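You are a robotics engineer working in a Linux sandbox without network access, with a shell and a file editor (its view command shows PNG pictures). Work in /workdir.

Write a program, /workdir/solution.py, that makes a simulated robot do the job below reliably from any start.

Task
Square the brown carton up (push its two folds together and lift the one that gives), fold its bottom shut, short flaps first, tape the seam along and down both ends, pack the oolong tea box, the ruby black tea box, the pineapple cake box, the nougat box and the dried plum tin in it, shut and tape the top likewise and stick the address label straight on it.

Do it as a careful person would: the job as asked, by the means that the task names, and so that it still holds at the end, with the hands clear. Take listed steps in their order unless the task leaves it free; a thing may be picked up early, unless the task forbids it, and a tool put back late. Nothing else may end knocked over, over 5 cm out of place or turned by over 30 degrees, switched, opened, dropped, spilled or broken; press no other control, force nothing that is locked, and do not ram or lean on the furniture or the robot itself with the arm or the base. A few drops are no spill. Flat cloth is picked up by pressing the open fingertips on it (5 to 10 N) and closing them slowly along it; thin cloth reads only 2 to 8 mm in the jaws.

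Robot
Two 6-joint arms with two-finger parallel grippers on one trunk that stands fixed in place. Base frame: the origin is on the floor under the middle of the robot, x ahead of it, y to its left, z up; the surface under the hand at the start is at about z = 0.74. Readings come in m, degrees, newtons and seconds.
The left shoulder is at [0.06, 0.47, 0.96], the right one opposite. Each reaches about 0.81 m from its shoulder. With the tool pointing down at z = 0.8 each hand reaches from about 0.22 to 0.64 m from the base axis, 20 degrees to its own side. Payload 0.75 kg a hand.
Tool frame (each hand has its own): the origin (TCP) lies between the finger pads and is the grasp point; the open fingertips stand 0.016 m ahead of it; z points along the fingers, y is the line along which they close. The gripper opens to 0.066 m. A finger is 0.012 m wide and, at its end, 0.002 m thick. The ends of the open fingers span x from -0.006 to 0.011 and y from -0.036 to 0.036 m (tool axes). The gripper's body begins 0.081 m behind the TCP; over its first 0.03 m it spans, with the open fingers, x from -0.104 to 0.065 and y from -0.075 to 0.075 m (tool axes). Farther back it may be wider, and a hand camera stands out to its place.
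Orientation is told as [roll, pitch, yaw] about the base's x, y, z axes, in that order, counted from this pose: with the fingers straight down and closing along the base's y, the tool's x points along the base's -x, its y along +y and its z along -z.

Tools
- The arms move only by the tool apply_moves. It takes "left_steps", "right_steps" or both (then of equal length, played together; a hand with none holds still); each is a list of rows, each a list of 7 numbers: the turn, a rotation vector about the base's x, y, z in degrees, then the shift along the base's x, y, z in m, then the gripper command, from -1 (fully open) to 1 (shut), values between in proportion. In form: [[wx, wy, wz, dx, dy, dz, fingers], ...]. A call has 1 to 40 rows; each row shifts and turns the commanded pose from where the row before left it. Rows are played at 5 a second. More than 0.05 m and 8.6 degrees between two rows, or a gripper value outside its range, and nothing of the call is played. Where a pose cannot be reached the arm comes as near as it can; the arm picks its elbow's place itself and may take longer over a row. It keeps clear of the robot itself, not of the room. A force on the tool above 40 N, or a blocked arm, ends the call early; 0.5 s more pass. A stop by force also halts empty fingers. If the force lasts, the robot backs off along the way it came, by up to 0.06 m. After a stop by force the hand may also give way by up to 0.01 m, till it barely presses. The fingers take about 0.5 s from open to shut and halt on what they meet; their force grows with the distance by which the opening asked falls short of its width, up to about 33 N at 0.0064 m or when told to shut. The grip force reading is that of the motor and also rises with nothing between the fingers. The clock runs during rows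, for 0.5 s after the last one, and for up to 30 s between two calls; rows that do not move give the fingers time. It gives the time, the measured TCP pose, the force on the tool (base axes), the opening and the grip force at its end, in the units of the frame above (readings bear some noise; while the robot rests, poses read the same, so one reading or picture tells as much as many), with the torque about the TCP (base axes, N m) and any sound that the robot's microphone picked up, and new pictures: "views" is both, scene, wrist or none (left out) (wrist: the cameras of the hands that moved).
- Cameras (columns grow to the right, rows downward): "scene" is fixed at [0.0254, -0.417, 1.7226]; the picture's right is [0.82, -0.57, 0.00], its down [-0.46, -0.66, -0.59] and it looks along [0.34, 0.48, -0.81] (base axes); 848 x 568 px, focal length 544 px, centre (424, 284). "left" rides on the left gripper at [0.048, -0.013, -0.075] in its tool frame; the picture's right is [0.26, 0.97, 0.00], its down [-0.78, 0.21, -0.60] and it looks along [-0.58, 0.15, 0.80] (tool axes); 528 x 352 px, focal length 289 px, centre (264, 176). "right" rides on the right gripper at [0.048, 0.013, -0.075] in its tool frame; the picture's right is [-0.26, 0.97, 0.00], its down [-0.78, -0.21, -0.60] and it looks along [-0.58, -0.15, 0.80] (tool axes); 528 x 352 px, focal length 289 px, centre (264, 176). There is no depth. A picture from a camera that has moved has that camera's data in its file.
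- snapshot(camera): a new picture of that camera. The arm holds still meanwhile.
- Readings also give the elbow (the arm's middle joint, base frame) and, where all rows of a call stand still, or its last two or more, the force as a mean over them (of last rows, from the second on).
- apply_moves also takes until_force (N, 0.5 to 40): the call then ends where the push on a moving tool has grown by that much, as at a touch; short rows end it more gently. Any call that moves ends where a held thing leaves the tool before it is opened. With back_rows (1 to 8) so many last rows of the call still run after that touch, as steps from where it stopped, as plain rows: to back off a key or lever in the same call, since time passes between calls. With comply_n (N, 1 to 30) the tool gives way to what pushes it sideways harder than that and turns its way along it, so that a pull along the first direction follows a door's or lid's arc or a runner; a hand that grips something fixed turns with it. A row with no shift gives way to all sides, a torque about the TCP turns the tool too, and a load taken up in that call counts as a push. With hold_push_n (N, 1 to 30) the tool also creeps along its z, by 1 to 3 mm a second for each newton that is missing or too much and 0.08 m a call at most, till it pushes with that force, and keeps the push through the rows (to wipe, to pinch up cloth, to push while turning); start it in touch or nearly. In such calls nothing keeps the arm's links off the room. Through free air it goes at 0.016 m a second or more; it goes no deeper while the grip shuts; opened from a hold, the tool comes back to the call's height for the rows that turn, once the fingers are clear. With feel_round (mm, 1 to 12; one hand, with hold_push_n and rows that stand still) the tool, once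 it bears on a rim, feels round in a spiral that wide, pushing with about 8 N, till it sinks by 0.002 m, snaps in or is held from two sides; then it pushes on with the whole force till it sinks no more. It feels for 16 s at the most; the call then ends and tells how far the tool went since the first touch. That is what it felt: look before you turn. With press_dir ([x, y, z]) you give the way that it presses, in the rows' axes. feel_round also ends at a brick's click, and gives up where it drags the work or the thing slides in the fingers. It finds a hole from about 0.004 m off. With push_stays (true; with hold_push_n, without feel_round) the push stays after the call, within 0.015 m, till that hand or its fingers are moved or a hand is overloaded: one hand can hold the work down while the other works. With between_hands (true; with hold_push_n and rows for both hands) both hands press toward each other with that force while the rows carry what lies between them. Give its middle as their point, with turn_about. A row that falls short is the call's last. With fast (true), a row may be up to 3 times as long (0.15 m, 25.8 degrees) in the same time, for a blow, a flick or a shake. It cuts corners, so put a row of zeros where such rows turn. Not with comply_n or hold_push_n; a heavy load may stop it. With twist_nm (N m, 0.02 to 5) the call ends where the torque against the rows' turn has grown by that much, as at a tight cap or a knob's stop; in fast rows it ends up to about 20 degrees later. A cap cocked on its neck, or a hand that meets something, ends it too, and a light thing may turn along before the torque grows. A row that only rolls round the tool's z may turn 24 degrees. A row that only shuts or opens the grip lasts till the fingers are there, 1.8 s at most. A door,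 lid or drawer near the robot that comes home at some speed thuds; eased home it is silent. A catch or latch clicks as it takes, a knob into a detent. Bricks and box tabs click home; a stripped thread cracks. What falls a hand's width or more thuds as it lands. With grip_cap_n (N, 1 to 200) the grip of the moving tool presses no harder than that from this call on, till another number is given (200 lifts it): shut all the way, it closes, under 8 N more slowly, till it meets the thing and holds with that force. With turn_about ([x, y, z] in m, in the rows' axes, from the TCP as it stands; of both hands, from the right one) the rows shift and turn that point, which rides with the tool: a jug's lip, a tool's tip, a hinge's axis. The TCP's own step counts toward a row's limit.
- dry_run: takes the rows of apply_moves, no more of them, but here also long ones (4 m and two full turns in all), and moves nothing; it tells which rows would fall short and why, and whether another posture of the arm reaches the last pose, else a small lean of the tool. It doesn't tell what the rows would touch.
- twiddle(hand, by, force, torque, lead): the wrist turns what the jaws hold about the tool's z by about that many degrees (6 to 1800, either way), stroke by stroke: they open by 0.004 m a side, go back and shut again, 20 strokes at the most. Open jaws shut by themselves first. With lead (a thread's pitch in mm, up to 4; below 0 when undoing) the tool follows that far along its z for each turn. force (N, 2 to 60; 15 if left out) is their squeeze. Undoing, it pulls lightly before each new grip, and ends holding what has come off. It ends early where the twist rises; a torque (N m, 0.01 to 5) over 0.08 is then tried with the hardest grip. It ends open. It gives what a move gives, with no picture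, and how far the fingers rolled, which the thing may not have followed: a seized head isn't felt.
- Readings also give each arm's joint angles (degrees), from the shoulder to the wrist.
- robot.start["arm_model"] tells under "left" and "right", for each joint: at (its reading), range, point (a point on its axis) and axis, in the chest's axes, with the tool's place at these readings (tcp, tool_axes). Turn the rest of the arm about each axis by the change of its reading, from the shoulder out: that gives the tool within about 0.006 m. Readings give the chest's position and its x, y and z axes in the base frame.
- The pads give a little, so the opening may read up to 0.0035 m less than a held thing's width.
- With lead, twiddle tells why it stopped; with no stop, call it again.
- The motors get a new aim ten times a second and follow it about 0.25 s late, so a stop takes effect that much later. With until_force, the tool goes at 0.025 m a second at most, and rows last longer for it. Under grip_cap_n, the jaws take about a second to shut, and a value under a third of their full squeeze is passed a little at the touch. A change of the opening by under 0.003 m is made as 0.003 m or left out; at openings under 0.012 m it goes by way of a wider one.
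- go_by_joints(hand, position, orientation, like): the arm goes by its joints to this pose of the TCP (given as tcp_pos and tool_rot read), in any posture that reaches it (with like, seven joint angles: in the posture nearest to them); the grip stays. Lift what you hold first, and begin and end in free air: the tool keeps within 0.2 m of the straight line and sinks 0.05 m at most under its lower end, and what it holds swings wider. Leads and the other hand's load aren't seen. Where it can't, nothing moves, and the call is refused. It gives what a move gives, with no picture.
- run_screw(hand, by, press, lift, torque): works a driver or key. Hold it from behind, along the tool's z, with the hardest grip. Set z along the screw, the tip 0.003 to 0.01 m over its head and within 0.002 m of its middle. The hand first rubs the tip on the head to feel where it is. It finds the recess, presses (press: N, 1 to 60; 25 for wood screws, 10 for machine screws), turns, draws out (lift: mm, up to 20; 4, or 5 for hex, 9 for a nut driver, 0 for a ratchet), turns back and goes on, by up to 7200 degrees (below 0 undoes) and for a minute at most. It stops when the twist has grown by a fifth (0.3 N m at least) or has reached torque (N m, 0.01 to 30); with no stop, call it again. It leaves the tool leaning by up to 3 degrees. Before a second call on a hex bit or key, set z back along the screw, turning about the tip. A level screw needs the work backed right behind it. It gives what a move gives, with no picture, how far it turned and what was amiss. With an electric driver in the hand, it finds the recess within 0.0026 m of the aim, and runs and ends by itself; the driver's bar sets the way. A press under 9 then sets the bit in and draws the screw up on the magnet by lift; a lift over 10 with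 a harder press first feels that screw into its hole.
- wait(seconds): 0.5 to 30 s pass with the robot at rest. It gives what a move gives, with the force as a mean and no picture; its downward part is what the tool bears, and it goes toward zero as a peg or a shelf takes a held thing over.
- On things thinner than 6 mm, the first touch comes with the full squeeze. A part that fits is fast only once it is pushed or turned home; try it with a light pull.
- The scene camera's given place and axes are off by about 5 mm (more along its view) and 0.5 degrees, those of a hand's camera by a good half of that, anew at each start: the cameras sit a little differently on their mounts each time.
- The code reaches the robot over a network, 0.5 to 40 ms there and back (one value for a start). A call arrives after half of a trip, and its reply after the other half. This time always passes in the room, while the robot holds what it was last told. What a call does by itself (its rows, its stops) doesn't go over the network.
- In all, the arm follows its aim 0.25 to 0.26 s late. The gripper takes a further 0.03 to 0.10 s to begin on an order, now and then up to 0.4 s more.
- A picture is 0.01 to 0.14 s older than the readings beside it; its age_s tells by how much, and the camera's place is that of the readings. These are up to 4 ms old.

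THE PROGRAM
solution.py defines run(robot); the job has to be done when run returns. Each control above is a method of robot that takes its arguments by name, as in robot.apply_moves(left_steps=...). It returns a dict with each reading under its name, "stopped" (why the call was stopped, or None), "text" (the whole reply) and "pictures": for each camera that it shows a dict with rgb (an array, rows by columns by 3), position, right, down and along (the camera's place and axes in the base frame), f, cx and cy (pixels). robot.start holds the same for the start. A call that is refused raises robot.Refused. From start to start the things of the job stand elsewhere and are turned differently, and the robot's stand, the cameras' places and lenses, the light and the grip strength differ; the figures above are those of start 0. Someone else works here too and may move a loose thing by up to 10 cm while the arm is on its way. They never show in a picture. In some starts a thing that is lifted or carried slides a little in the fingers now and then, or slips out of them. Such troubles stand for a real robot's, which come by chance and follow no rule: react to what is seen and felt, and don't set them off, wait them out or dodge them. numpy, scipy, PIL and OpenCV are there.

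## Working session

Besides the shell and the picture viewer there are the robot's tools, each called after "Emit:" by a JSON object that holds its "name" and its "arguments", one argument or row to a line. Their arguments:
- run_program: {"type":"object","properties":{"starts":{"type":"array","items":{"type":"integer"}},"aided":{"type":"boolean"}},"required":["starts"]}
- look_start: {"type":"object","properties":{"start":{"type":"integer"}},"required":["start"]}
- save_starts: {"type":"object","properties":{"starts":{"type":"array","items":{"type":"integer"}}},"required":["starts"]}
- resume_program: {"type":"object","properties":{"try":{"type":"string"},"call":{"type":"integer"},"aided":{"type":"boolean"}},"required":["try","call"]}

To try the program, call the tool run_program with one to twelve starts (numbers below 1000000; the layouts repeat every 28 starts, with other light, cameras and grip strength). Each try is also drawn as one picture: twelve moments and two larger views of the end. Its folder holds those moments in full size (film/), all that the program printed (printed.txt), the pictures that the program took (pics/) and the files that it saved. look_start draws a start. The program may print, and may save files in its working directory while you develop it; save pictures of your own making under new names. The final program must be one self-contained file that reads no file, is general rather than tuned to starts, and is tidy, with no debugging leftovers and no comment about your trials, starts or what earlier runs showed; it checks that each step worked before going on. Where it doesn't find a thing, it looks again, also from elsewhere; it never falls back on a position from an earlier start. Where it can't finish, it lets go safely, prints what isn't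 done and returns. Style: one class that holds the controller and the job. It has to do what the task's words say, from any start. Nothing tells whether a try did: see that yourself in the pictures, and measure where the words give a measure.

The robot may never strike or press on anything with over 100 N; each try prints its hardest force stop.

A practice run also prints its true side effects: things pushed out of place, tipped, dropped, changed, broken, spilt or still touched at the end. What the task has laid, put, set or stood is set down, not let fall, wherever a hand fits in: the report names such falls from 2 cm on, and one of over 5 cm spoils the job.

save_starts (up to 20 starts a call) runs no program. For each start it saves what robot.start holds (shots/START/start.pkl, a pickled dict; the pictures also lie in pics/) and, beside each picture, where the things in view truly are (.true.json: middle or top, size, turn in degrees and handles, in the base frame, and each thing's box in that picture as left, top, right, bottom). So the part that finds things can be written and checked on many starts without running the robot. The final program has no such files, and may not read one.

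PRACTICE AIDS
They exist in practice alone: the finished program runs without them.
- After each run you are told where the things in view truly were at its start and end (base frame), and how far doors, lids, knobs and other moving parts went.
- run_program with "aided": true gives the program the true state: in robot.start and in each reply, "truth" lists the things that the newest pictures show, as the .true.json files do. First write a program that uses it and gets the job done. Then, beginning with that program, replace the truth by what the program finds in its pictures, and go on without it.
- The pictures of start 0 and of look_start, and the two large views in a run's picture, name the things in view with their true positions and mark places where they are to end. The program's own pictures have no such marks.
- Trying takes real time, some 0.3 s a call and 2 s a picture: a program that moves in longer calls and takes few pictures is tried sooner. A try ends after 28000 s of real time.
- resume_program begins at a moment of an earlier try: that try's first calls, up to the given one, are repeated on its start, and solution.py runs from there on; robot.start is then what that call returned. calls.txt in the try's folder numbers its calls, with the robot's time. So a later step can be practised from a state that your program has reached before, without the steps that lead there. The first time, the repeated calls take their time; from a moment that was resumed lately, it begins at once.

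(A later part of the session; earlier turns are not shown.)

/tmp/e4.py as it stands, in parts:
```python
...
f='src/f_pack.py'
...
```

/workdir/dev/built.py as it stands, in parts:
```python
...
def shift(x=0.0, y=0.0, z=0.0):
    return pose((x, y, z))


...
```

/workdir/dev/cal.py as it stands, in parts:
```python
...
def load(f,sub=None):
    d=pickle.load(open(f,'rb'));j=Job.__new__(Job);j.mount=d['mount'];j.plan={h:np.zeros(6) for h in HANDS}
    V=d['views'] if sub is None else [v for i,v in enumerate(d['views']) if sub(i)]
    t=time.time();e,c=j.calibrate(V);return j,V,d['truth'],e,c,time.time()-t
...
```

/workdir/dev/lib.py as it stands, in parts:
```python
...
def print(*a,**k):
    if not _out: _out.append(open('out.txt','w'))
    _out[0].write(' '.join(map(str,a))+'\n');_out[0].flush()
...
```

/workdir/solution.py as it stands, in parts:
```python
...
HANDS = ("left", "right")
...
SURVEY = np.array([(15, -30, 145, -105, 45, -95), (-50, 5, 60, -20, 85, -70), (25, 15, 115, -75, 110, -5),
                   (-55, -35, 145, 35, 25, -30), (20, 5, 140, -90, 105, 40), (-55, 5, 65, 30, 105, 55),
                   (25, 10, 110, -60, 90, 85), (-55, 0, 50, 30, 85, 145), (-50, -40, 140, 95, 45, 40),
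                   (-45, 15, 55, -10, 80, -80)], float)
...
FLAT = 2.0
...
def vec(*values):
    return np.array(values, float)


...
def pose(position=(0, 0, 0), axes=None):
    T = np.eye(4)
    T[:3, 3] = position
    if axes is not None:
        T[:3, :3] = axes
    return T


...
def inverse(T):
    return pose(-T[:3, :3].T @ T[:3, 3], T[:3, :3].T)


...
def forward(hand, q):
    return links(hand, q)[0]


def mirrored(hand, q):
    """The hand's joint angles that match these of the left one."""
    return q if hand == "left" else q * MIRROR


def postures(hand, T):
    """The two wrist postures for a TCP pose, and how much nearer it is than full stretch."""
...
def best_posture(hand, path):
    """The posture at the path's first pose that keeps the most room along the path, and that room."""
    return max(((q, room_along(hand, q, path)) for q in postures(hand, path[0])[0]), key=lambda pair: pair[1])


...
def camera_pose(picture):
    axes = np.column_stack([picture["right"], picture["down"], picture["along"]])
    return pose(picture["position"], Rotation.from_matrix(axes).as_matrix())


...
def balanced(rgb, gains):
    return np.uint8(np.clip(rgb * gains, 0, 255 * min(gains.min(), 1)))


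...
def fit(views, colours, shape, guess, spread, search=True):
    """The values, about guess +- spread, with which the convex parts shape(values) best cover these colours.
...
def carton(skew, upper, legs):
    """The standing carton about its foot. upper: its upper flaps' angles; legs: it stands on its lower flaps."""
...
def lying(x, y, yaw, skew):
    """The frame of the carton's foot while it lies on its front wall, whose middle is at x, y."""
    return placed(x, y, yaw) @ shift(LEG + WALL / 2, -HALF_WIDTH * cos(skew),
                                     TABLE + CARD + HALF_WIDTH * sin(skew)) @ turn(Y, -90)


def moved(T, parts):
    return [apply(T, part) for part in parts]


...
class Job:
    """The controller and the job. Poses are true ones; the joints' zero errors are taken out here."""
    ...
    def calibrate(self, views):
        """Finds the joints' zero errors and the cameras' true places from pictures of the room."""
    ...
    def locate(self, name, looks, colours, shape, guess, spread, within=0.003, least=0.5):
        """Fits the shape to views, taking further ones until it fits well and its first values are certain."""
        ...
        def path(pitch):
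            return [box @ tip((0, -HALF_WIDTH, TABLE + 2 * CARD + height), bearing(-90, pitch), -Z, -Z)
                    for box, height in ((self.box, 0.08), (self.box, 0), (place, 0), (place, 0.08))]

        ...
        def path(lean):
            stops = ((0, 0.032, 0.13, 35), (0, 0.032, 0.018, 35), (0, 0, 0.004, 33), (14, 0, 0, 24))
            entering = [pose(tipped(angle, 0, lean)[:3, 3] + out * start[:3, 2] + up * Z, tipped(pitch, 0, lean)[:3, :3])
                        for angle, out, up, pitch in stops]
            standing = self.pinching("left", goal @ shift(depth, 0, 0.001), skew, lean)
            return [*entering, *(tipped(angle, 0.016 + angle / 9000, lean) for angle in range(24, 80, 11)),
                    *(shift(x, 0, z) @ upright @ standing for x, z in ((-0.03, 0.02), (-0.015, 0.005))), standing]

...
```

View /workdir/v/m.png

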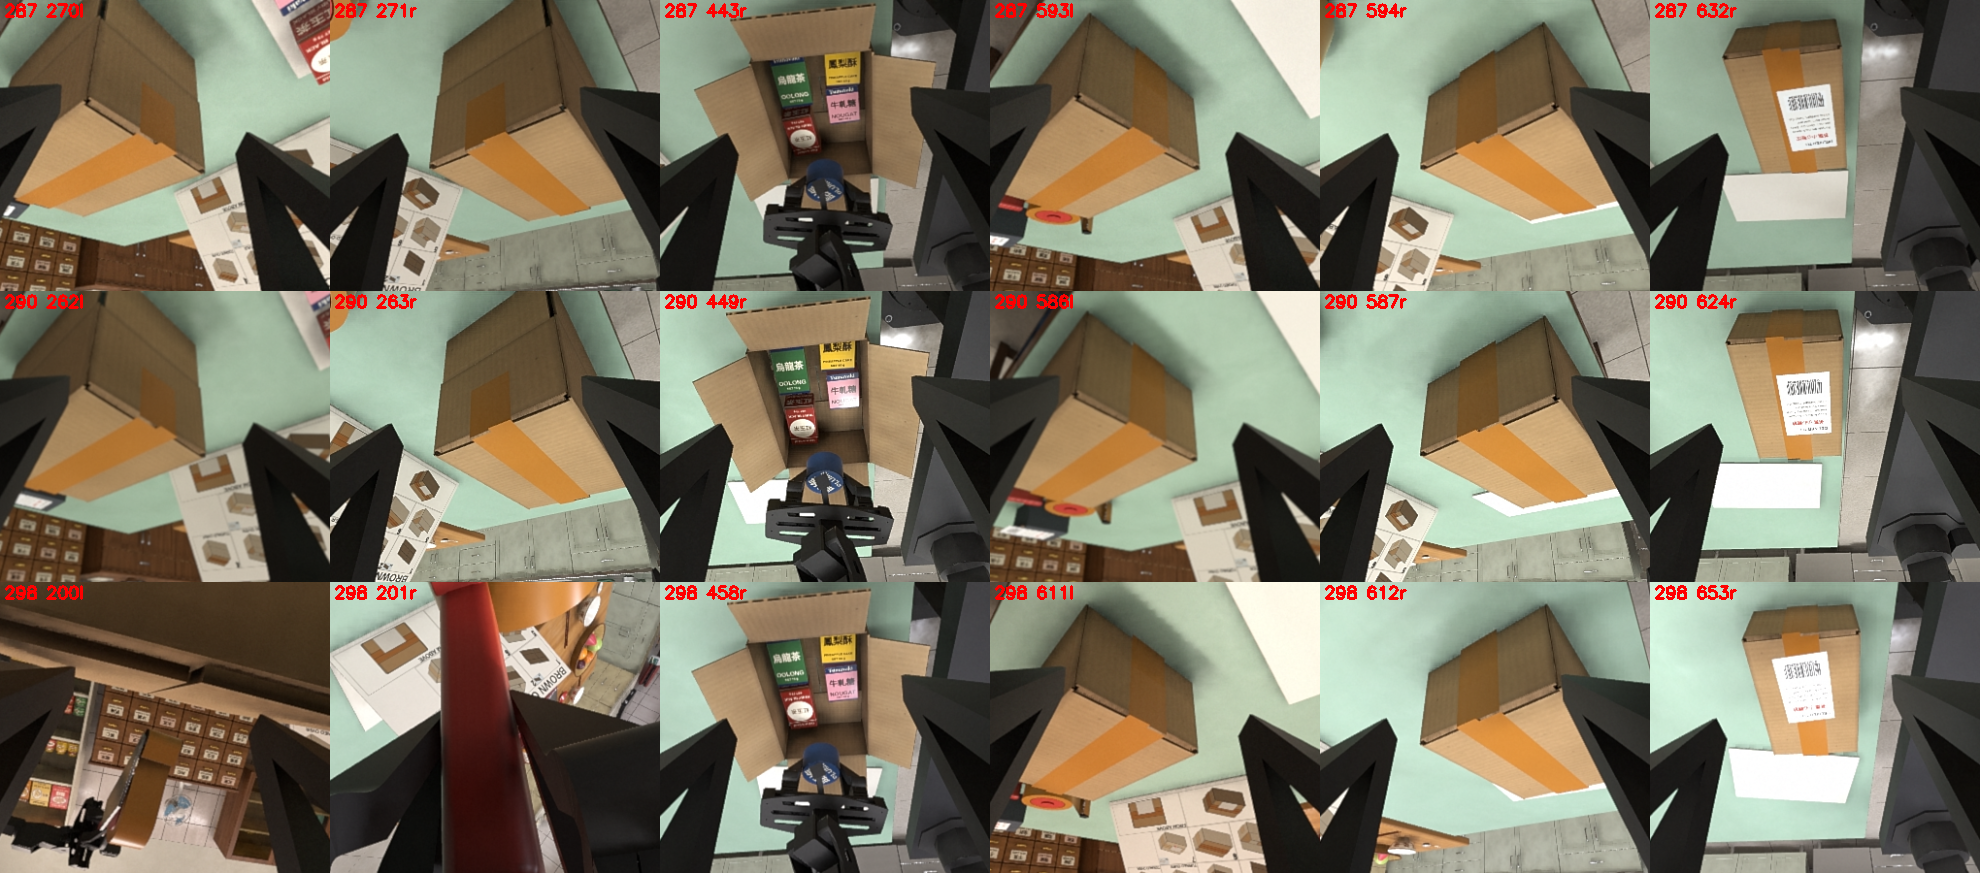

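```bash
cd /workdir && grep -n "def locate" -A50 solution.py && grep -n "def looks" -A32 solution.py && grep -n "def take_label" -A40 solution.py && ls runs | tail -3; ls runs/*113* | head -20
```

```text
868:    def locate(self, name, looks, colours, shape, guess, spread, within=0.003, least=0.5):
869-        """Fits the shape to views, taking further ones until it fits well and its first values are certain."""
870-        for more, views in enumerate(looks):
871-            for widen in (1, 2.5, 5)[:2 + more]:
872-                near, far = (fit(views, colours, shape, guess, widen * np.array(spread), search) for search in (False, True))
873-                values, share, doubt = far if far[1] > near[1] + 0.05 or near[1] <= least else near
874-                if share > least and doubt[:2].max() < within:
875-                    return values
876-        raise Trouble(f"the {name} is not to be seen")
877-
878-    def approach(self, place, hovering, see):
879-        """Hovers by a thing and looks again, until it lies where it was last seen. Returns its pose."""
880-        for _ in range(4):
881-            poses = hovering(place)
882-            self.move(**poses)
883-            self.settle(*poses)
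884-            before, place = place, see([[self.view(camera) for camera in (*poses, "scene")]], place)
885-            if np.linalg.norm(difference(before, place)[3:]) < 0.008:
886-                return place
887-            self.move(**{hand: shift(z=0.03) @ T for hand, T in poses.items()})
888-        raise Trouble("the thing does not stay where it is seen")
889-
890-    # ------------------------------------------------------------------ the job: finding the things
891-
892-    def get_ready(self):
893-        views = self.survey()
894-        self.calibrate(views)
895-        middle = vec(0.45, 0.05, TABLE)
896-
897-        def again(target):
898-            return itertools.chain([views], self.looks(target))
899-
900-        flat = carton(FLAT, [0] * 4, True)
901-        x, y, yaw = self.locate("carton", again(middle), ["card"], lambda p: moved(lying(*p, FLAT), flat),
902-                                (0.47, 0.1, 0), (0.12, 0.2, 25))
903-        self.edge = self.locate("table's edge", again(middle), ["table"],
904-                                lambda p: [block((p[0], 0.7), (y - 0.5, y + 0.4), (TABLE,))], [x - 0.2], [0.07], least=0.1)[0]
905-        self.gun_home = self.see_gun(again(vec(x, y - 0.37, TABLE)), placed(x + 0.15, y - 0.42, 0), 0.1)
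906-        self.lane, self.stock, self.feeder = y - HALF_WIDTH, vec(x - 0.01, y + 0.26, BOARD), placed(x - 0.02, y - 0.54, 0, 0.815)
907-        self.box, self.skew, self.lean = placed(x, y, yaw), FLAT, {}
908-
909-    def see_lying_carton(self, looks=None, guess=None):
910-        guess = self.box if guess is None else guess
911-        x, y, yaw, self.skew = self.locate(
912-            "carton", looks or self.looks(apply(guess, (0, -0.06, TABLE + 0.03))), ["card"],
913-            lambda p: moved(lying(*p), carton(p[3], [0] * 4, True)),
914-            (*guess[:2, 3], yaw_of(guess), self.skew), (0.05, 0.05, 10, 2 if self.skew < 5 else 15),
915-            least=0.5 if self.skew < 5 else 0.42)
916-        self.box = placed(x, y, yaw)
917-        return self.box
918-
851:    def looks(self, target, hands=HANDS, distance=0.45):
852-        """Yields more and more views of the target, from ever new places. The right hand keeps out of the scene's view."""
853-        views = []
854-        for pitch, swerve, more in ((54, 0, 0), (64, 25, -0.03), (48, -25, 0.03)):
855-            poses = {}
856-            for hand, back in itertools.product(hands, (2, 1, 0)):
857-                aside = swerve if hand == "left" else 25 - swerve
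858-                path = [self.watching(hand, target, distance + more + 0.03 * back, pitch - 7 * back, aside)]
859-                if best_posture(hand, path)[1] > 3:
860-                    poses[hand] = path
861-            if poses:
862-                self.opening.update({hand: OPEN for hand in poses if not self.load[hand]})
863-                self.travel(**poses)
864-                self.jaws(**{hand: self.opening[hand] for hand in poses})
865-            views = views + [self.view(camera) for camera in (*poses, "scene")]
866-            yield views
867-
868-    def locate(self, name, looks, colours, shape, guess, spread, within=0.003, least=0.5):
869-        """Fits the shape to views, taking further ones until it fits well and its first values are certain."""
870-        for more, views in enumerate(looks):
871-            for widen in (1, 2.5, 5)[:2 + more]:
872-                near, far = (fit(views, colours, shape, guess, widen * np.array(spread), search) for search in (False, True))
873-                values, share, doubt = far if far[1] > near[1] + 0.05 or near[1] <= least else near
874-                if share > least and doubt[:2].max() < within:
875-                    return values
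876-        raise Trouble(f"the {name} is not to be seen")
877-
878-    def approach(self, place, hovering, see):
879-        """Hovers by a thing and looks again, until it lies where it was last seen. Returns its pose."""
880-        for _ in range(4):
881-            poses = hovering(place)
882-            self.move(**poses)
883-            self.settle(*poses)
--
1267:        def looks():
1268-            for y, slope in ((-0.21, 45), (-0.19, 35), (-0.23, 55)):
1269-                self.move(right=self.rolling(y, 0.06, slope), dwell=2)
1270-                yield [self.view(camera) for camera in (*HANDS, "scene")]
1271-
1272-        if self.width("right") < 0.012:
1273-            self.load["right"] = None
1274-            raise Trouble("the tape gun has slipped out")
1275-        self.unwind()
1276-        found = self.locate("tape gun in the hand", looks(), ["maroon", "amber"], shape,
1277-                            (self.swivel, self.droop, -0.021, 0.002, 0), (6, 1, 0.004, 0.003, 0.006), within=2, least=0.28)
1278-        self.swivel, self.droop, self.slid = found[0], found[1], found[2:]
1279-
1280-    def leaning(self, rest, bank, swivel, height=0.0):
1281-        """The right hand's pose while the gun is raised from its resting pose about its nose; bank 90 is flat."""
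1282-        return shift(z=height) @ rest @ turn_about(NOSE, Y, 90 - bank) @ inverse(self.in_hand(swivel))
1283-
1284-    def take_gun(self):
1285-        """Grips the lying gun's handle and lets the gun swivel under its weight until it hangs ahead of the fingers."""
1286-        self.free_right_hand()
1287-        self.slid, self.droop, rest = 0.011 * Z, 0.0, self.gun_home
1288-        rest = self.see_gun(self.looks(apply(rest, (-0.16, 0.04, 0)), ["right"], 0.33), rest)
1289-        self.opening["right"] = 0.046
1290-        self.travel(right=[self.leaning(rest, 90, 90, 0.1), self.leaning(rest, 32, -3)])
1291-        rest = self.approach(rest, lambda T: dict(right=self.leaning(T, 90, 90, 0.06)), self.see_gun)
1292-        self.descend("right", self.leaning(rest, 90, 90), 0.012)
1293-        self.jaws(right=0, grip_cap_n=200)
1294-        if not 0.012 < self.width("right") < 0.028:
1295-            raise Trouble("the fingers missed the tape gun")
1296-        if not self.gun_used:
1297-            self.gun_home, self.gun_used = rest, True
1298-        self.load["right"], self.swivel = "tape gun", -3
1299-        self.move(right=[self.leaning(rest, bank, 1.6 * bank - 54) for bank in (75, 60, 45, 32)], speed=0.08)
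--
1708:        def looks():
1709-            for views in self.looks(self.feeder[:3, 3], ["right"], 0.33):
1710-                from_above[:] = [view for view in views if view["camera"] == "right"]
1711-                yield views
1712-
1713-        from_above = []
1714-        sheet = self.see_label(looks(), self.feeder, (0.08, 0.08, 25))
1715-        for pitch in (18, 26, 34):
1716-            self.slant = easiest("right", [*filter(clear_of_gun, (0, -8, 8, -16, 16, -24, 24, -32, 32))] or [-32], way)
1717-            if clear_of_gun(self.slant) and best_posture("right", way(self.slant))[1] > 3:
1718-                break
1719-        self.opening["right"] = 0.03
1720-        self.travel(right=way(self.slant))
1721-        self.feeder = self.approach(sheet, lambda T: dict(right=self.taking(T, self.slant, pitch)[1]),
1722-                                    lambda near, T: self.see_label([from_above + near[0]], T))
1723-        path = self.taking(self.feeder, self.slant, pitch)
1724-        self.move(right=path[2], speed=0.03)
1725-        self.settle("right")
1726-        self.jaws(right=0, grip_cap_n=200)
1727-        self.move(right=shift(z=0.035) @ path[2], speed=0.03)
1728-        if self.width("right") > 0.0018 and self.lag("right")[2] < -0.008:
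1729-            self.move(right=path[2], speed=0.03)
1730-            self.jaws(right=0.03)
1731-            raise Trouble("the fingers caught the label's feeder")
1732-        self.load["right"], self.origin["right"] = "label", path[2]
1733-        self.move(right=path[3], speed=0.03)
1734-        self.move(right=path[4])
1735-
1736-    def label_is_on_feeder(self):
1737-        with contextlib.suppress(Trouble):
1738-            return abs(self.see_label([[self.view("scene")]], self.feeder)[1, 3] - self.feeder[1, 3]) < 0.05
1739-        return False
1740-
1698:    def take_label(self):
1699-        """Pinches the label's end that juts out over the feeder, at a slant that suits the whole way to the carton."""
1700-        def way(slant):
1701-            return self.taking(sheet, slant, pitch) + self.laying(self.label_places()[-1], slant)
1702-
1703-        def clear_of_gun(slant):
1704-            handle = apply(self.gun_home, np.linspace((-0.29, 0.032, 0), (0, 0.032, 0), 30))
1705-            rail = np.concatenate([apply(T, block((-0.022, 0, 0.022), (-0.075, 0.075), (-0.075, -0.1))) for T in way(slant)[1:3]])
1706-            return np.linalg.norm(handle[:, None] - rail, axis=2).min() > 0.026
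1707-
1708-        def looks():
1709-            for views in self.looks(self.feeder[:3, 3], ["right"], 0.33):
1710-                from_above[:] = [view for view in views if view["camera"] == "right"]
1711-                yield views
1712-
1713-        from_above = []
1714-        sheet = self.see_label(looks(), self.feeder, (0.08, 0.08, 25))
1715-        for pitch in (18, 26, 34):
1716-            self.slant = easiest("right", [*filter(clear_of_gun, (0, -8, 8, -16, 16, -24, 24, -32, 32))] or [-32], way)
1717-            if clear_of_gun(self.slant) and best_posture("right", way(self.slant))[1] > 3:
1718-                break
1719-        self.opening["right"] = 0.03
1720-        self.travel(right=way(self.slant))
1721-        self.feeder = self.approach(sheet, lambda T: dict(right=self.taking(T, self.slant, pitch)[1]),
1722-                                    lambda near, T: self.see_label([from_above + near[0]], T))
1723-        path = self.taking(self.feeder, self.slant, pitch)
1724-        self.move(right=path[2], speed=0.03)
1725-        self.settle("right")
1726-        self.jaws(right=0, grip_cap_n=200)
1727-        self.move(right=shift(z=0.035) @ path[2], speed=0.03)
1728-        if self.width("right") > 0.0018 and self.lag("right")[2] < -0.008:
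1729-            self.move(right=path[2], speed=0.03)
1730-            self.jaws(right=0.03)
1731-            raise Trouble("the fingers caught the label's feeder")
1732-        self.load["right"], self.origin["right"] = "label", path[2]
1733-        self.move(right=path[3], speed=0.03)
1734-        self.move(right=path[4])
1735-
1736-    def label_is_on_feeder(self):
1737-        with contextlib.suppress(Trouble):
1738-            return abs(self.see_label([[self.view("scene")]], self.feeder)[1, 3] - self.feeder[1, 3]) < 0.05
113_start290
113_start298
113_start305
runs/113_start287:
calls.txt
film
film.png
pics
printed.txt
solution.py

runs/113_start290:
calls.txt
film
film.png
pics
printed.txt
solution.py

runs/113_start298:
calls.txt
film
film.png
```

```bash
cd /workdir && cat dev/fake.py | head -60; sed -n 1,40p dev/lib.py; grep -n "def view" -A28 solution.py; grep -n "def calibrate" -A22 solution.py; cat runs/113_start305/printed.txt; ls runs/113_start305/pics | tr '\n' ' ' | cut -c1-1500
```

```text
"""offline stand-in: python3 dev/fake.py RUN CALL  (follows rows exactly, reports joint limits)"""
import sys,os,glob,pickle,copy
sys.path.insert(0,'/workdir/dev');sys.path.insert(0,'/workdir')
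os.environ['FAKE']='1'
import lib
from lib import *
class Fake:
    class Refused(Exception): pass
    def __init__(s,r,truth):
        s.r=dict(r);s.truth=truth;s.q={h:joints(r,h) for h in HANDS};s.P={h:[np.array(r[h+'_tcp_pos']),rpy(r[h+'_tool_rot'])] for h in HANDS};s.start=s.out()
    def out(s,text=''):
        r=dict(s.r);r.update(text=text,stopped=None,truth=s.truth,pictures={c:dict(rgb=np.zeros((4,4,3),np.uint8)) for c in('scene','left','right')})
        for h in HANDS:
            r[h+'_tcp_pos']=list(s.P[h][0]);r[h+'_tool_rot']=list(torpy(s.P[h][1]));q=s.q[h]*(V(-1,1,1,-1,1,-1) if h=='left' else 1);r[h+'_joint angles']=list(np.insert(q,2,0));r[h+'_force']=[0,0,0]
        return r
    def apply_moves(s,left_steps=None,right_steps=None,**k):
        t=''
        for h,rows in(('left',left_steps),('right',right_steps)):
            if not rows: continue
            mg=999;dm=0
            for w in rows:
                s.P[h]=[s.P[h][0]+w[3:6],vr(w[:3])@s.P[h][1]];q,m,d=ik(h,*s.P[h],s.q[h]);s.q[h]=q;mg=min(mg,m);dm=max(dm,d)
            t+=f'{h[0]}q{I(s.q[h])} m{mg:.0f} d{dm:.3f} '
        return s.out('')
    def go_by_joints(s,hand,position,orientation,like=None):
        s.P[hand]=[np.array(position),rpy(orientation)];s.q[hand]=ik(hand,*s.P[hand],joints({hand+'_joint angles':like},hand) if like else s.q[hand])[0];return s.out()
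    def snapshot(s,**k): return s.out()
    def wait(s,**k): return s.out()
if __name__=='__main__':
    d=glob.glob(f'/workdir/runs/{sys.argv[1]}*')[0];n=int(sys.argv[2])
    st=[x for x in (pickle.load(open(f,'rb')) for f in glob.glob(d+'/st_*.pkl')) if x['n']==n and 'r' in x]
    if st: r,truth=st[0]['r'],list(st[0]['truth'].values())
    else:
        r=[x for x in pickle.load(open(d+'/hist.pkl','rb')) if x['n']<=n][-1]['r']
        truth=[x for x in (pickle.load(open(f,'rb')) for f in sorted(glob.glob(d+'/p[0-9]*scene.pkl'))) if x['r']['time_s']<=r['time_s']+1][-1]['truth']
    os.makedirs('/tmp/fk',exist_ok=True);os.chdir('/tmp/fk');open('out.txt','w').close()
    import solution
    try: solution.run(Fake(r,truth))
    except Exception:
        import traceback;traceback.print_exc(limit=-4)
    sys.stdout.write(''.join(l for l in open('out.txt') if not l.startswith(('    ','C('))))
import numpy as np, time, os, pickle, json
from scipy.spatial.transform import Rotation as Rot
from PIL import Image
np.set_printoptions(precision=4,suppress=True,linewidth=200)
_out=[]
def print(*a,**k):
    if not _out: _out.append(open('out.txt','w'))
    _out[0].write(' '.join(map(str,a))+'\n');_out[0].flush()
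R0=np.diag([-1.,1,-1])
HANDS=('left','right')
SH={'left':np.array([0.06,0.47,0.96]),'right':np.array([0.06,-0.47,0.96])}
LO=np.array([-175,-104,2,-175,-105,-175.]);HI=np.array([175,70,178,175,126,175.])
def V(*a): return np.array(a,float)
def unit(v): v=np.asarray(v,float); return v/np.linalg.norm(v)
def rot(axis,deg): return Rot.from_rotvec(unit(axis)*deg,degrees=True).as_matrix()
def Rx(a): return rot([1,0,0],a)
def Ry(a): return rot([0,1,0],a)
def Rz(a): return rot([0,0,1],a)
def rpy(a): return Rot.from_euler('xyz',a,degrees=True).as_matrix()@R0
def torpy(R): return Rot.from_matrix(R@R0).as_euler('xyz',degrees=True)
def rv(R): return Rot.from_matrix(R).as_rotvec(degrees=True)
def vr(w): return Rot.from_rotvec(w,degrees=True).as_matrix()
def frame(z,y=None,x=None):
    z=unit(z)
    if y is None: y=np.cross(z,x)
    y=unit(np.asarray(y,float)-z*np.dot(y,z))
    return np.column_stack([np.cross(y,z),y,z])
UP=np.hypot(.06,.3);A0=np.degrees(np.arctan2(.06,.3))
def fk(h,q):
    R=Rz(q[0]);e=SH[h]+R@Ry(q[1])@V(.06,0,.3);R=R@Ry(q[1]+q[2]);w=e+R@V(0,0,.3)
    R=R@Rz(q[3])@Ry(q[4])@Rz(q[5])
    return w+R[:,2]*.1998,R,e,w
def ik(h,p,R,near=None):
    """returns q, margin (deg; negative = infeasible), stretch"""
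    w=p-.1998*R[:,2]-SH[h];r=np.hypot(w[0],w[1]);d=np.linalg.norm(w)
    q1=np.degrees(np.arctan2(w[1],w[0]))
    dd=min(d,UP+.3-1e-6)
    b=np.degrees(np.arccos(np.clip((dd*dd-UP*UP-.09)/(2*UP*.3),-1,1)))
    a=np.degrees(np.arctan2(r,w[2])-np.arctan2(.3*np.sin(np.radians(b)),UP+.3*np.cos(np.radians(b))))
    q2=a-A0;q3=b+A0
803:    def view(self, camera):
804-        picture = self.call("snapshot", camera=camera)["pictures"][camera]
805-        if camera not in self.mount:
806-            carrier = self.read_pose(camera) if camera in HANDS else pose()
807-            self.mount[camera] = inverse(carrier) @ camera_pose(picture)
808-        view = dict(camera=camera, rgb=balanced(picture["rgb"], self.gains.get(camera, np.ones(3))), f=picture["f"],
809-                    pose=self.mount[camera], centre=vec(picture["cx"], picture["cy"]) - 0.5)
810-        if camera in HANDS:
811-            view.update(joints=self.joints(camera), pose=self.where(camera) @ self.mount[camera])
812-        return view
813-
814-    def survey(self):
815-        self.glide(REST, REST)
816-        views = []
817-        for k in range(len(SURVEY)):
818-            self.glide(SURVEY[k], SURVEY[k ^ 1])
819-            views += [self.view(hand) for hand in HANDS]
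820-        self.glide(REST, REST)
821-        return views + [self.view("scene")]
822-
823-    def calibrate(self, views):
824-        """Finds the joints' zero errors and the cameras' true places from pictures of the room."""
825-        def unpack(errors):
826-            parts = errors.reshape(5, 6)
827-            return (dict(zip(HANDS, parts[3:])),
828-                    {name: advanced(self.mount[name], e) for name, e in zip((*HANDS, "scene"), parts)})
829-
830-        def cameras(errors):
831-            zero, mount = unpack(errors)
823:    def calibrate(self, views):
824-        """Finds the joints' zero errors and the cameras' true places from pictures of the room."""
825-        def unpack(errors):
826-            parts = errors.reshape(5, 6)
827-            return (dict(zip(HANDS, parts[3:])),
828-                    {name: advanced(self.mount[name], e) for name, e in zip((*HANDS, "scene"), parts)})
829-
830-        def cameras(errors):
831-            zero, mount = unpack(errors)
832-            return [forward(v["camera"], v["joints"] + zero[v["camera"]]) @ mount[v["camera"]]
833-                    if "joints" in v else mount["scene"] for v in views]
834-
835-        errors = bundle(views, cameras, SPREAD)
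836-        gains = {camera: balance([view for view in views if view["camera"] == camera]) for camera in self.mount}
837-        for view, T in zip(views, cameras(errors)):
838-            view.update(pose=T, rgb=balanced(view["rgb"], gains[view["camera"]]))
839-        self.gains = {camera: self.gains.get(camera, 1) * gain for camera, gain in gains.items()}
840-        zero, self.mount = unpack(errors)
841-        for hand in HANDS:
842-            self.zero[hand], self.plan[hand] = self.zero[hand] + zero[hand], self.plan[hand] + zero[hand]
843-
844-    def watching(self, hand, target, distance, pitch, swerve=0):
845-        """A pose from which the hand's camera sees the target clear of the fingers."""
trying again: the carton is not to be seen
trying again: the carton is not to be seen
trying again: the carton is not to be seen
Not done: opening the carton out (the carton is not to be seen); standing it up; squaring it up; closing its bottom; turning it over; spreading its top flaps; packing the oolong tea box; packing the ruby black tea box; packing the pineapple cake box; packing the nougat box; packing the dried plum tin; closing its top; labelling it
000_left.json 000_left.png 000_right.json 000_right.png 000_scene.json 000_scene.png 004_left.json 004_left.png 005_right.json 005_right.png 008_left.json 008_left.png 009_right.json 009_right.png 012_left.json 012_left.png 013_right.json 013_right.png 016_left.json 016_left.png 017_right.json 017_right.png 020_left.json 020_left.png 021_right.json 021_right.png 024_left.json 024_left.png 025_right.json 025_right.png 028_left.json 028_left.png 029_right.json 029_right.png 032_left.json 032_left.png 033_right.json 033_right.png 036_left.json 036_left.png 037_right.json 037_right.png 040_left.json 040_left.png 041_right.json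 041_right.png 044_scene.json 044_scene.png 051_left.json 051_left.png 052_right.json 052_right.png 053_scene.json 053_scene.png 058_left.json 058_left.png 059_right.json 059_right.png 060_scene.json 060_scene.png 069_left.json 069_left.png 070_right.json 070_right.png 071_scene.json 071_scene.png 078_left.json 078_left.png 079_right.json 079_right.png 080_scene.json 080_scene.png 088_left.json 088_left.png 089_right.json 089_right.png 090_scene.json 090_scene.png 095_left.json 095_left.png 096_right.json 096_right.png 097_scene.json 097_scene.png 105_left.json 105_left.png 106_right.json 106_right.png 107_scene.json 107_scene.png 113_left.json 113_left.png 114_right.json 114_right.png 115_scene.json 115_scene.png 
```

```bash
cd /workdir && head -c 1500 runs/113_start305/calls.txt; cat runs/113_start305/pics/058_left.json; grep -n "def __init__" -A32 solution.py | tail -45; grep -n "def joints\|def where\|def read_pose\|def call\b\|def call(" -A9 solution.py; grep -n "^def \(forward\|postures\|solve\|backward\|best_posture\|camera_pose\|fit\)" -A3 solution.py; grep -n "^def " solution.py | tr '\n' ' ' | cut -c1-3500
```

```text
1 4.0 s apply_moves
2 10.5 s apply_moves
3 10.5 s snapshot
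4 10.6 s snapshot
5 16.1 s apply_moves
6 16.2 s snapshot
7 16.2 s snapshot
8 24.4 s apply_moves
9 24.4 s snapshot
10 24.4 s snapshot
11 31.0 s apply_moves
12 31.0 s snapshot
13 31.1 s snapshot
14 38.4 s apply_moves
15 38.5 s snapshot
16 38.5 s snapshot
17 45.9 s apply_moves
18 45.9 s snapshot
19 45.9 s snapshot
20 53.5 s apply_moves
21 53.5 s snapshot
22 53.5 s snapshot
23 59.7 s apply_moves
24 59.7 s snapshot
25 59.8 s snapshot
26 64.9 s apply_moves
27 65.0 s snapshot
28 65.0 s snapshot
29 72.4 s apply_moves
30 72.4 s snapshot
31 72.4 s snapshot
32 78.2 s apply_moves
33 78.2 s snapshot
34 90.3 s go_by_joints
35 91.1 s go_by_joints
36 94.4 s apply_moves
37 95.5 s apply_moves
38 95.6 s snapshot
39 95.6 s snapshot
40 95.7 s snapshot
41 99.8 s apply_moves
42 101.1 s apply_moves
43 101.8 s apply_moves
44 101.9 s snapshot
45 101.9 s snapshot
46 101.9 s snapshot
47 108.0 s apply_moves
48 108.8 s go_by_joints
49 112.5 s apply_moves
50 113.3 s go_by_joints
51 116.5 s apply_moves
52 117.6 s apply_moves
53 117.6 s snapshot
54 117.7 s snapshot
55 117.7 s snapshot
56 121.8 s apply_moves
57 123.1 s apply_moves
58 123.9 s apply_moves
59 124.6 s apply_moves
60 125.3 s apply_moves
61 125.4 s snapshot
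62 125.4 s snapshot
63 125.4 s snapshot
64 131.2 s apply_moves
65 132.0 s go_by_joints
66 135.8 s apply_moves
67 136.5 s go_by_joints
68 139.7 s apply_moves
69 140.8 s apply_moves
70 140.9 s snapshot
71 140.9 s snapshot
72 140.9 s snapsh{"position": [0.3363, 0.183, 0.8502], "right": [-0.2194, 0.9549, -0.1998], "down": [0.626, 0.2948, 0.7219], "along": [0.7482, 0.0334, -0.6626], "f": 289.0, "cx": 264.0, "cy": 176.0, "age_s": 0.036}585:    def __init__(self, robot):
586-        self.robot = robot
587-        self.reading = robot.start
588-        self.zero = {hand: np.zeros(6) for hand in HANDS}
589-        self.trim = {hand: np.zeros(6) for hand in HANDS}
590-        self.heading = {hand: np.zeros(6) for hand in HANDS}
591-        self.opening = {hand: OPEN for hand in HANDS}
592-        self.sent = {hand: self.read_pose(hand) for hand in HANDS}
593-        self.plan = {hand: self.joints(hand) for hand in HANDS}
594-        self.mount, self.gains, self.heard, self.adrift = {}, {}, [], set(HANDS)
595-        self.load, self.origin, self.label_place, self.height_errors = dict.fromkeys(HANDS), {}, None, []
596-        self.legs = self.bent = self.tacked = self.turning = self.gun_used = False
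597-
598-    # ------------------------------------------------------------------ motion
599-
600-    def call(self, name, **arguments):
601-        try:
602-            reply = getattr(self.robot, name)(**arguments)
603-        except self.robot.Refused as refusal:
604-            raise Trouble(str(refusal)) from refusal
605-        if "time_s" in reply:
606-            self.reading = reply
607-            self.heard += re.findall(r"\w+", "".join(re.findall(r"heard:(.*)", reply["text"])))
608-        return reply
609-
610-    @staticmethod
611-    def joint_signs(hand):
612-        return MIRROR if hand == "left" else np.ones(6)
613-
614-    def read_pose(self, hand):
615-        rotation = Rotation.from_euler("xyz", self.reading[hand + "_tool_rot"], degrees=True)
616-        return pose(self.reading[hand + "_tcp_pos"], rotation.as_matrix() @ DOWN[:3, :3])
617-
600:    def call(self, name, **arguments):
601-        try:
602-            reply = getattr(self.robot, name)(**arguments)
603-        except self.robot.Refused as refusal:
604-            raise Trouble(str(refusal)) from refusal
605-        if "time_s" in reply:
606-            self.reading = reply
607-            self.heard += re.findall(r"\w+", "".join(re.findall(r"heard:(.*)", reply["text"])))
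608-        return reply
609-
--
614:    def read_pose(self, hand):
615-        rotation = Rotation.from_euler("xyz", self.reading[hand + "_tool_rot"], degrees=True)
616-        return pose(self.reading[hand + "_tcp_pos"], rotation.as_matrix() @ DOWN[:3, :3])
617-
618:    def joints(self, hand):
619-        rough = np.delete(self.reading[hand + "_joint angles"], 2) * self.joint_signs(hand)
620-        fine = follow(hand, rough, [self.read_pose(hand)])[0][0]
621-        return (fine if np.abs(fine - rough).max() < 1 else rough) + self.zero[hand]
622-
623:    def where(self, hand):
624-        return forward(hand, self.joints(hand))
625-
626-    def aim(self, hand):
627-        return forward(hand, self.plan[hand])
628-
629-    def lag(self, hand):
630-        return self.where(hand)[:3, 3] - self.aim(hand)[:3, 3]
631-
632-    def width(self, hand):
179:def forward(hand, q):
180-    return links(hand, q)[0]
181-
182-
--
188:def postures(hand, T):
189-    """The two wrist postures for a TCP pose, and how much nearer it is than full stretch."""
190-    w = T[:3, 3] - HAND * T[:3, 2] - (0.06, 0.47 * SIDE[hand], 0.96)
191-    upper = np.linalg.norm(UPPER_ARM)
--
238:def best_posture(hand, path):
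239-    """The posture at the path's first pose that keeps the most room along the path, and that room."""
240-    return max(((q, room_along(hand, q, path)) for q in postures(hand, path[0])[0]), key=lambda pair: pair[1])
241-
--
264:def camera_pose(picture):
265-    axes = np.column_stack([picture["right"], picture["down"], picture["along"]])
266-    return pose(picture["position"], Rotation.from_matrix(axes).as_matrix())
267-
--
430:def fit(views, colours, shape, guess, spread, search=True):
431-    """The values, about guess +- spread, with which the convex parts shape(values) best cover these colours.
432-    Also returns the share of the outline that lies on an edge, and the values' uncertainty."""
433-    guess, spread = np.array(guess, float), np.array(spread, float)
82:def vec(*values): 86:def unit(v): 91:def sin(degrees): 95:def cos(degrees): 99:def wrap(degrees, period=360): 103:def pose(position=(0, 0, 0), axes=None): 111:def shift(x=0.0, y=0.0, z=0.0): 115:def turn(axis, degrees): 121:def turn_about(point, axis, degrees): 125:def inverse(T): 129:def apply(T, points): 133:def yaw_of(T): 137:def difference(A, B): 143:def advanced(A, step): 147:def tool(point, along, camera, depth=0.0): 155:def tip(point, along, camera, press=None): 161:def bearing(azimuth, pitch): 169:def links(hand, q): 179:def forward(hand, q): 183:def mirrored(hand, q): 188:def postures(hand, T): 203:def follow(hand, q, path): 214:def subdivide(start, goals, step=0.02, angle=5.0): 224:def over_ledge(T): 231:def room_along(hand, q, path): 238:def best_posture(hand, path): 243:def easiest(hand, options, path_for, q=None, ample=12): 252:def gravity_torques(hand, q): 264:def camera_pose(picture): 269:def project(view, points): 275:def sight(view, pixels): 281:def feature_tracks(views): 314:def bundle(views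, cameras, spread): 356:def hsv_of(view): 361:def evidence(view, colours): 373:def balance(views): 379:def balanced(rgb, gains): 383:def outlines(view, parts): 391:def silhouette(view, parts, shrink=1): 399:def sample(image, pixels): 403:def edge_misses(view, image, shapes, reach): 430:def fit(views, colours, shape, guess, spread, search=True): 468:def rim(length, width): 477:def match(views, colour, size, spread): 528:def block(xs, ys, zs): 532:def drum(x, y, radius, zs): 536:def placed(x, y, yaw, z=0.0): 540:def corners(skew): 546:def carton(skew, upper, legs): 560:def lying(x, y, yaw, skew): 566:def moved(T, parts): 570:def gun(T, roll=True): 578:def label(T): 1836:def run(robot): 
```

```bash
cd /workdir && cat > dev/replay.py <<'E'
import sys,json,glob,itertools
sys.path.insert(0,'/workdir')
import numpy as np
from PIL import Image
import solution as S
from solution import *
d=sys.argv[1]
def pic(name):
    p=json.load(open(f'{d}/pics/{name}.json'));p['rgb']=np.array(Image.open(f'{d}/pics/{name}.png').convert('RGB'));return p
J=Job.__new__(Job);J.zero={h:np.zeros(6) for h in HANDS};J.plan={h:np.zeros(6) for h in HANDS};J.gains={};J.mount={}
def mount(h):
    s=1 if h=='left' else -1
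    A=np.column_stack([[.26*s,.97,0],[-.78,.21*s,-.6],[-.58,.15*s,.8]])
    return pose((.048,-.013*s,-.075),Rotation.from_matrix(A).as_matrix())
for h in HANDS:J.mount[h]=mount(h)
names=sorted(f.split('/')[-1][:-5] for f in glob.glob(d+'/pics/*.json'))
J.mount['scene']=camera_pose(pic('000_scene'));raw=dict(J.mount)
def view(name,near=None,k=None):
    c=name[4:];p=pic(name)
    v=dict(camera=c,rgb=balanced(p['rgb'],J.gains.get(c,np.ones(3))),f=p['f'],pose=J.mount[c],centre=vec(p['cx'],p['cy'])-.5)
    if c in HANDS:
        T=camera_pose(p)@inverse(raw[c]);qs=postures(c,T)[0]
        q=min(qs,key=lambda q:np.abs(q-near).sum()) if near is not None else (best_posture(c,[T])[0] if k is None else qs[k])
        q=q+J.zero[c];v.update(joints=q,pose=forward(c,q)@J.mount[c])
    return v
n=names[3:];vs=[]
for k in range(len(SURVEY)):
    vs+=[view(n[2*k],mirrored('left',SURVEY[k])),view(n[2*k+1],mirrored('right',SURVEY[k^1]))]
vs.append(view(n[2*len(SURVEY)]));n=n[2*len(SURVEY)+1:]
J.calibrate(vs);print({h:J.zero[h].round(1) for h in HANDS})
flat=carton(FLAT,[0]*4,True)
x,y,yaw=J.locate('c',[vs],['card'],lambda p:moved(lying(*p,FLAT),flat),(.47,.1,0),(.12,.2,25));print(x,y,yaw)
shape=lambda p:moved(lying(*p),carton(p[3],[0]*4,True))
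def rep(tag,views,g):
    for search in(False,True):
        val,share,doubt=fit(views,['card'],shape,g,np.array((.05,.05,10,2)),search);print(tag,search,val.round(4),round(share,2),doubt[:2].round(4),flush=True)
    return val
for i in range(0,12,6):
    far=[view(m) for m in n[i:i+3]];g=rep('far '+n[i],far,(x,y,yaw,FLAT))
    near=[view(m) for m in n[i+3:i+6]];rep('near '+n[i+3],near,g);rep('both',far+near,g)
    for v in near: print(v['camera'],fit([v],['card'],shape,g,np.array((.05,.05,10,2)),False))
E
time timeout 200 python3 dev/replay.py runs/113_start305; grep -n -i "carton" runs/113_start305/*.txt | head -3; sed -n 403,467p solution.py
```

```text
{'left': array([-1.2,  0. , -0.1,  1.1, -1.8, -1. ]), 'right': array([-1.3,  0.2, -0.4,  1.1,  2.9,  2.7])}
0.41899459053159965 0.04978013140004384 -1.0098077257788096
far 051_left False [ 0.4193  0.0498 -1.0453  2.3098] 0.65 [0.0003 0.0004]
far 051_left True [ 0.4193  0.0498 -1.0508  2.3125] 0.65 [0.0003 0.0004]
near 058_left False [0.4218 0.0504 0.4046 0.9016] 0.45 [0.0015 0.0003]
near 058_left True [0.4218 0.0503 0.426  0.8987] 0.45 [0.0015 0.0003]
both False [ 0.4193  0.0495 -0.7944  1.7726] 0.59 [0.0003 0.0002]
both True [ 0.4193  0.0496 -0.7784  1.7407] 0.59 [0.0003 0.0002]
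left (array([ 0.41593063,  0.0503388 , -1.25375158,  2.36875446]), np.float64(0.6), array([7.35921043e-03, 4.93963559e-04, 7.77890652e-01, 1.61506540e+00]))
right (array([ 0.41931947,  0.04914431, -1.00828852,  2.30422655]), np.float64(0.5416666666666666), array([4.99906287e-02, 1.39956538e-03, 8.59950167e-01, 1.99893855e+00]))
scene (array([0.42239833, 0.03763116, 0.58580147, 2.62553925]), np.float64(0.725), array([0.0014991 , 0.00164464, 0.66317455, 1.00971665]))
far 069_left False [ 0.4189  0.0503 -1.0636  2.5514] 0.67 [0.0004 0.0004]
far 069_left True [ 0.4189  0.0503 -1.0675  2.5632] 0.67 [0.0003 0.0004]
near 078_left False [0.422  0.0503 0.2843 1.0285] 0.42 [0.0014 0.0003]
near 078_left True [0.4217 0.0504 0.9047 0.9524] 0.46 [0.0014 0.0003]
both False [ 0.4188  0.0495 -0.8524  2.2588] 0.59 [0.0004 0.0002]
both True [ 0.4188  0.0494 -0.8535  2.2713] 0.59 [0.0004 0.0002]
left (array([ 0.41022759,  0.0509209 , -0.95342483,  3.73628353]), np.float64(0.75), array([6.10091458e-03, 4.46929660e-04, 9.17828549e-01, 1.31751064e+00]))
right (array([ 0.41887884,  0.04914639, -0.95435263,  2.55629363]), np.float64(0.6206896551724138), array([4.99893916e-02, 1.41529109e-03, 6.88433735e-01, 1.99911581e+00]))
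scene (array([0.42252835, 0.03744909, 0.59357389, 2.3396226 ]), np.float64(0.7815126050420168), array([0.00139853, 0.00163674, 0.65654627, 1.05200777]))
runs/113_start305/printed.txt:1:trying again: the carton is not to be seen
runs/113_start305/printed.txt:2:trying again: the carton is not to be seen
runs/113_start305/printed.txt:3:trying again: the carton is not to be seen
def edge_misses(view, image, shapes, reach):
    """How far out the seen edge lies along the outline of shapes[0] (nan: none there), and how far out
    each further shape moves that outline. Hidden stretches are left out."""
    pixels, hulls = outlines(view, shapes[0])
    a, b = np.concatenate(hulls), np.concatenate([np.roll(hull, -1) for hull in hulls])
    counts = np.int32(np.linalg.norm(pixels[b] - pixels[a], axis=1).clip(0, 600) / 4 + 0.5)
    t = np.concatenate([(np.arange(n) + 0.5) / max(n, 1) for n in counts])[:, None]
    a, b = np.repeat(a, counts), np.repeat(b, counts)
    if not len(a):
        return np.zeros(0), np.zeros((0, len(shapes) - 1))
    at, out = pixels[a] * (1 - t) + pixels[b] * t, unit(pixels[b] - pixels[a])[:, ::-1] * (1, -1)
    steps = np.arange(-reach - 2.5, reach + 2.6, 0.5)
    lines = at[:, None] + steps[:, None] * out[:, None]
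    profile, model = sample(image, lines), sample(np.float32(silhouette(view, shapes[0])), lines)
    free = np.where(steps > 0, np.cumsum((model > 0.5) & (steps > 1.7), 1) == 0, True)
    rise = np.cumsum(profile * free, 1)
    step = 2 * rise[:, 5:-5] - rise[:, :-10] - rise[:, 10:]
    best = (step + 0.1 * rise[:, 5:-5] - 0.02 * np.abs(steps[5:-5])).argmax(1)
    n = np.arange(len(best))
    miss = steps[5 + best] + 0.25 * (rise[n, best + 10] - rise[n, best] + 1)
    miss[step[n, best] < 5.5] = np.nan
    middle = len(steps) // 2
    keep = free[:, middle + 5] & ((np.abs(profile[:, [middle - 5, middle + 5]]).min(1) > 0.5) | np.isfinite(miss))
    moved = np.array([project(view, np.concatenate(shape))[0] - pixels for shape in shapes[1:]])
    return miss[keep], ((moved[:, a] * (1 - t) + moved[:, b] * t) * out).sum(2).T[keep]


def fit(views, colours, shape, guess, spread, search=True):
    """The values, about guess +- spread, with which the convex parts shape(values) best cover these colours.
    Also returns the share of the outline that lies on an edge, and the values' uncertainty."""
    guess, spread = np.array(guess, float), np.array(spread, float)
    images = [evidence(view, colours) for view in views]
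    z = np.zeros(len(guess))
    if search:
        small = [cv2.resize(image, None, fx=0.25, fy=0.25, interpolation=cv2.INTER_AREA) for image in images]
        random, width = np.random.default_rng(0), np.full(len(z), 0.6)

        def cover(candidate):
            parts = shape(guess + spread * candidate)
            return sum((image + 0.5 * (image < 0) * -image)[silhouette(view, parts, 4) > 0].sum()
                       * (np.linalg.norm(parts[0][0] - view["pose"][:3, 3]) / view["f"])
                       for view, image in zip(views, small))

        best = z[None]
        for n in (400, 150, 100, 100):
            best = np.r_[best, best[random.integers(len(best), size=n)] + width * random.normal(size=(n, len(z)))]
            best = best.clip(-1.3, 1.3)
            best = best[np.argsort([-cover(candidate) for candidate in best])[:6]]
            width = width * 0.45
        z = best[0]
    for reach in (14, 14, 10, 10, 7, 5, 4, 3, 3):
        shapes = [shape(guess + spread * (z + 0.01 * step)) for step in np.eye(len(z) + 1, len(z), -1)]
        miss, moves = map(np.concatenate, zip(*(edge_misses(*pair, shapes, reach) for pair in zip(views, images))))
        found = np.isfinite(miss)
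        miss, moves = miss[found], moves[found] * 100
        step = np.zeros(len(z))
        for scale in (reach / 2, reach / 3, reach / 4):
            weight = 0.2 / scale / (1 + ((miss - moves @ step) / scale) ** 2) ** 2
            covariance = np.linalg.inv(moves.T * weight @ moves + np.eye(len(z)))
            step = covariance @ (moves.T * weight @ miss - z)
        z = z + step
    share = (np.abs(miss - moves @ step) < 1.5).sum() / (len(found) + 10)
    return guess + spread * z, share, spread * np.sqrt(np.diag(covariance))


real	0m15.505s
user	0m18.374s
sys	0m0.304s
```

```bash
cd /workdir && nproc && python3 - <<'E'
s=open('dev/replay.py').read()
s=s[:s.index("shape=lambda")].replace("print({h:J.zero[h].round(1) for h in HANDS})","").replace(";print(x,y,yaw)","")
s+='''
sh=lambda p:moved(lying(*p,FLAT),flat)
a=fit(vs[:-1],['card'],sh,(x,y,yaw),(.02,.02,3),False);b=fit(vs[-1:],['card'],sh,(x,y,yaw),(.02,.02,3),False)
out=f"{d[-12:]} hands {a[1]:.2f} scene {b[1]:.2f} doubt {b[2][:2].round(4)} diff mm {((a[0]-b[0])[:2]*1000).round(1)} yaw {(a[0]-b[0])[2]:.1f}"
shape=lambda p:moved(lying(*p),carton(p[3],[0]*4,True))
for fix in (0,1):
    if fix: J.mount['scene']=shift(*(a[0]-b[0])[:2])@J.mount['scene']
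    out+=' |'
    for i in (0,3):
        out+=' %.2f'%fit([view(m) for m in n[i:i+3]],['card'],shape,(x,y,yaw,FLAT),np.array((.05,.05,10,2)),False)[1]
print(out)
'''
open('dev/replay2.py','w').write(s)
E
time (ls -d runs/113_* runs/112_* runs/111_* | OMP_NUM_THREADS=1 OPENBLAS_NUM_THREADS=1 timeout 150 xargs -P $(nproc) -n1 python3 dev/replay2.py 2>&1 | tail -40)
```

```text
2
111_start224 hands 0.79 scene 0.85 doubt [0.0009 0.0009] diff mm [-0.1 -0.8] yaw -0.1 | 0.79 0.76 | 0.79 0.75
111_start227 hands 0.75 scene 0.88 doubt [0.0008 0.0012] diff mm [ 1.3 -2. ] yaw -0.6 | 0.72 0.63 | 0.75 0.67
111_start229 hands 0.75 scene 0.79 doubt [0.0009 0.0013] diff mm [-2.1 -1.5] yaw 0.3 | 0.80 0.73 | 0.81 0.72
111_start232 hands 0.81 scene 0.82 doubt [0.0011 0.0013] diff mm [0.7 1.5] yaw 0.1 | 0.78 0.67 | 0.78 0.66
111_start235 hands 0.85 scene 0.84 doubt [0.0005 0.0008] diff mm [ 0.2 -0.9] yaw -0.2 | 0.82 0.71 | 0.80 0.70
111_start236 hands 0.69 scene 0.77 doubt [0.0006 0.0007] diff mm [0.4 0.8] yaw -0.4 | 0.78 0.77 | 0.77 0.77
111_start238 hands 0.78 scene 0.87 doubt [0.0007 0.001 ] diff mm [ 1.4 -2.6] yaw -0.5 | 0.79 0.79 | 0.78 0.81
111_start239 hands 0.84 scene 0.74 doubt [0.0007 0.0006] diff mm [0.  0.5] yaw 0.0 | 0.79 0.65 | 0.80 0.65
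111_start241 hands 0.78 scene 0.77 doubt [0.0006 0.0005] diff mm [-0.2  0.3] yaw -0.3 | 0.81 0.70 | 0.80 0.71
111_start243 hands 0.70 scene 0.79 doubt [0.0008 0.0015] diff mm [-2.5  1.8] yaw 0.1 | 0.71 0.76 | 0.74 0.76
111_start244 hands 0.82 scene 0.65 doubt [0.0015 0.0014] diff mm [-1.4  3. ] yaw 0.0 | 0.77 0.50 | 0.76 0.55
111_start245 hands 0.61 scene 0.57 doubt [0.0008 0.0009] diff mm [3.  2.4] yaw -0.2 | 0.78 0.71 | 0.69 0.76
112_start253 hands 0.80 scene 0.86 doubt [0.0008 0.0012] diff mm [ 0.3 -1.9] yaw -0.0 | 0.82 0.78 | 0.81 0.80
112_start254 hands 0.78 scene 0.89 doubt [0.0012 0.0011] diff mm [0.5 2.1] yaw 0.0 | 0.82 0.65 | 0.81 0.66
112_start256 hands 0.79 scene 0.84 doubt [0.0006 0.0006] diff mm [-3.3  2.1] yaw 0.2 | 0.78 0.73 | 0.79 0.67
112_start258 hands 0.82 scene 0.88 doubt [0.0007 0.001 ] diff mm [-0.1 -0.8] yaw -0.1 | 0.76 0.71 | 0.77 0.69
112_start265 hands 0.65 scene 0.88 doubt [0.0007 0.0007] diff mm [-1.7 -2. ] yaw -0.1 | 0.76 0.73 | 0.77 0.75
112_start261 hands 0.75 scene 0.80 doubt [0.0011 0.0009] diff mm [ 0.3 -0.3] yaw -0.3 | 0.75 0.82 | 0.74 0.79
112_start274 hands 0.69 scene 0.90 doubt [0.0007 0.0009] diff mm [ 2.6 -3.4] yaw -0.4 | 0.78 0.75 | 0.84 0.77
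112_start268 hands 0.81 scene 0.88 doubt [0.0008 0.001 ] diff mm [-0.5 -1.3] yaw -0.0 | 0.83 0.74 | 0.83 0.73
112_start276 hands 0.83 scene 0.81 doubt [0.0007 0.0007] diff mm [-1.9 -1.1] yaw 0.1 | 0.76 0.84 | 0.79 0.84
112_start275 hands 0.79 scene 0.88 doubt [0.0006 0.0007] diff mm [-0.  -1.3] yaw -0.1 | 0.84 0.71 | 0.81 0.66
112_start278 hands 0.76 scene 0.81 doubt [0.0011 0.001 ] diff mm [0.3 1.2] yaw -0.1 | 0.79 0.75 | 0.78 0.78
112_start279 hands 0.81 scene 0.88 doubt [0.0009 0.0009] diff mm [0.7 0.2] yaw -0.1 | 0.80 0.73 | 0.80 0.71
113_start287 hands 0.80 scene 0.88 doubt [0.0007 0.0012] diff mm [-0.2 -2.7] yaw -0.2 | 0.84 0.75 | 0.82 0.71
113_start290 hands 0.66 scene 0.68 doubt [0.0015 0.0015] diff mm [-0.8  2.6] yaw -0.5 | 0.75 0.65 | 0.74 0.68
113_start298 hands 0.78 scene 0.81 doubt [0.0004 0.0008] diff mm [-0.1  2.2] yaw -0.1 | 0.80 0.64 | 0.82 0.66
113_start305 hands 0.84 scene 0.61 doubt [0.0015 0.0017] diff mm [-2.7 10.2] yaw -0.5 | 0.65 0.43 | 0.75 0.66
real	2m11.611s
user	4m15.472s
sys	0m3.799s
```

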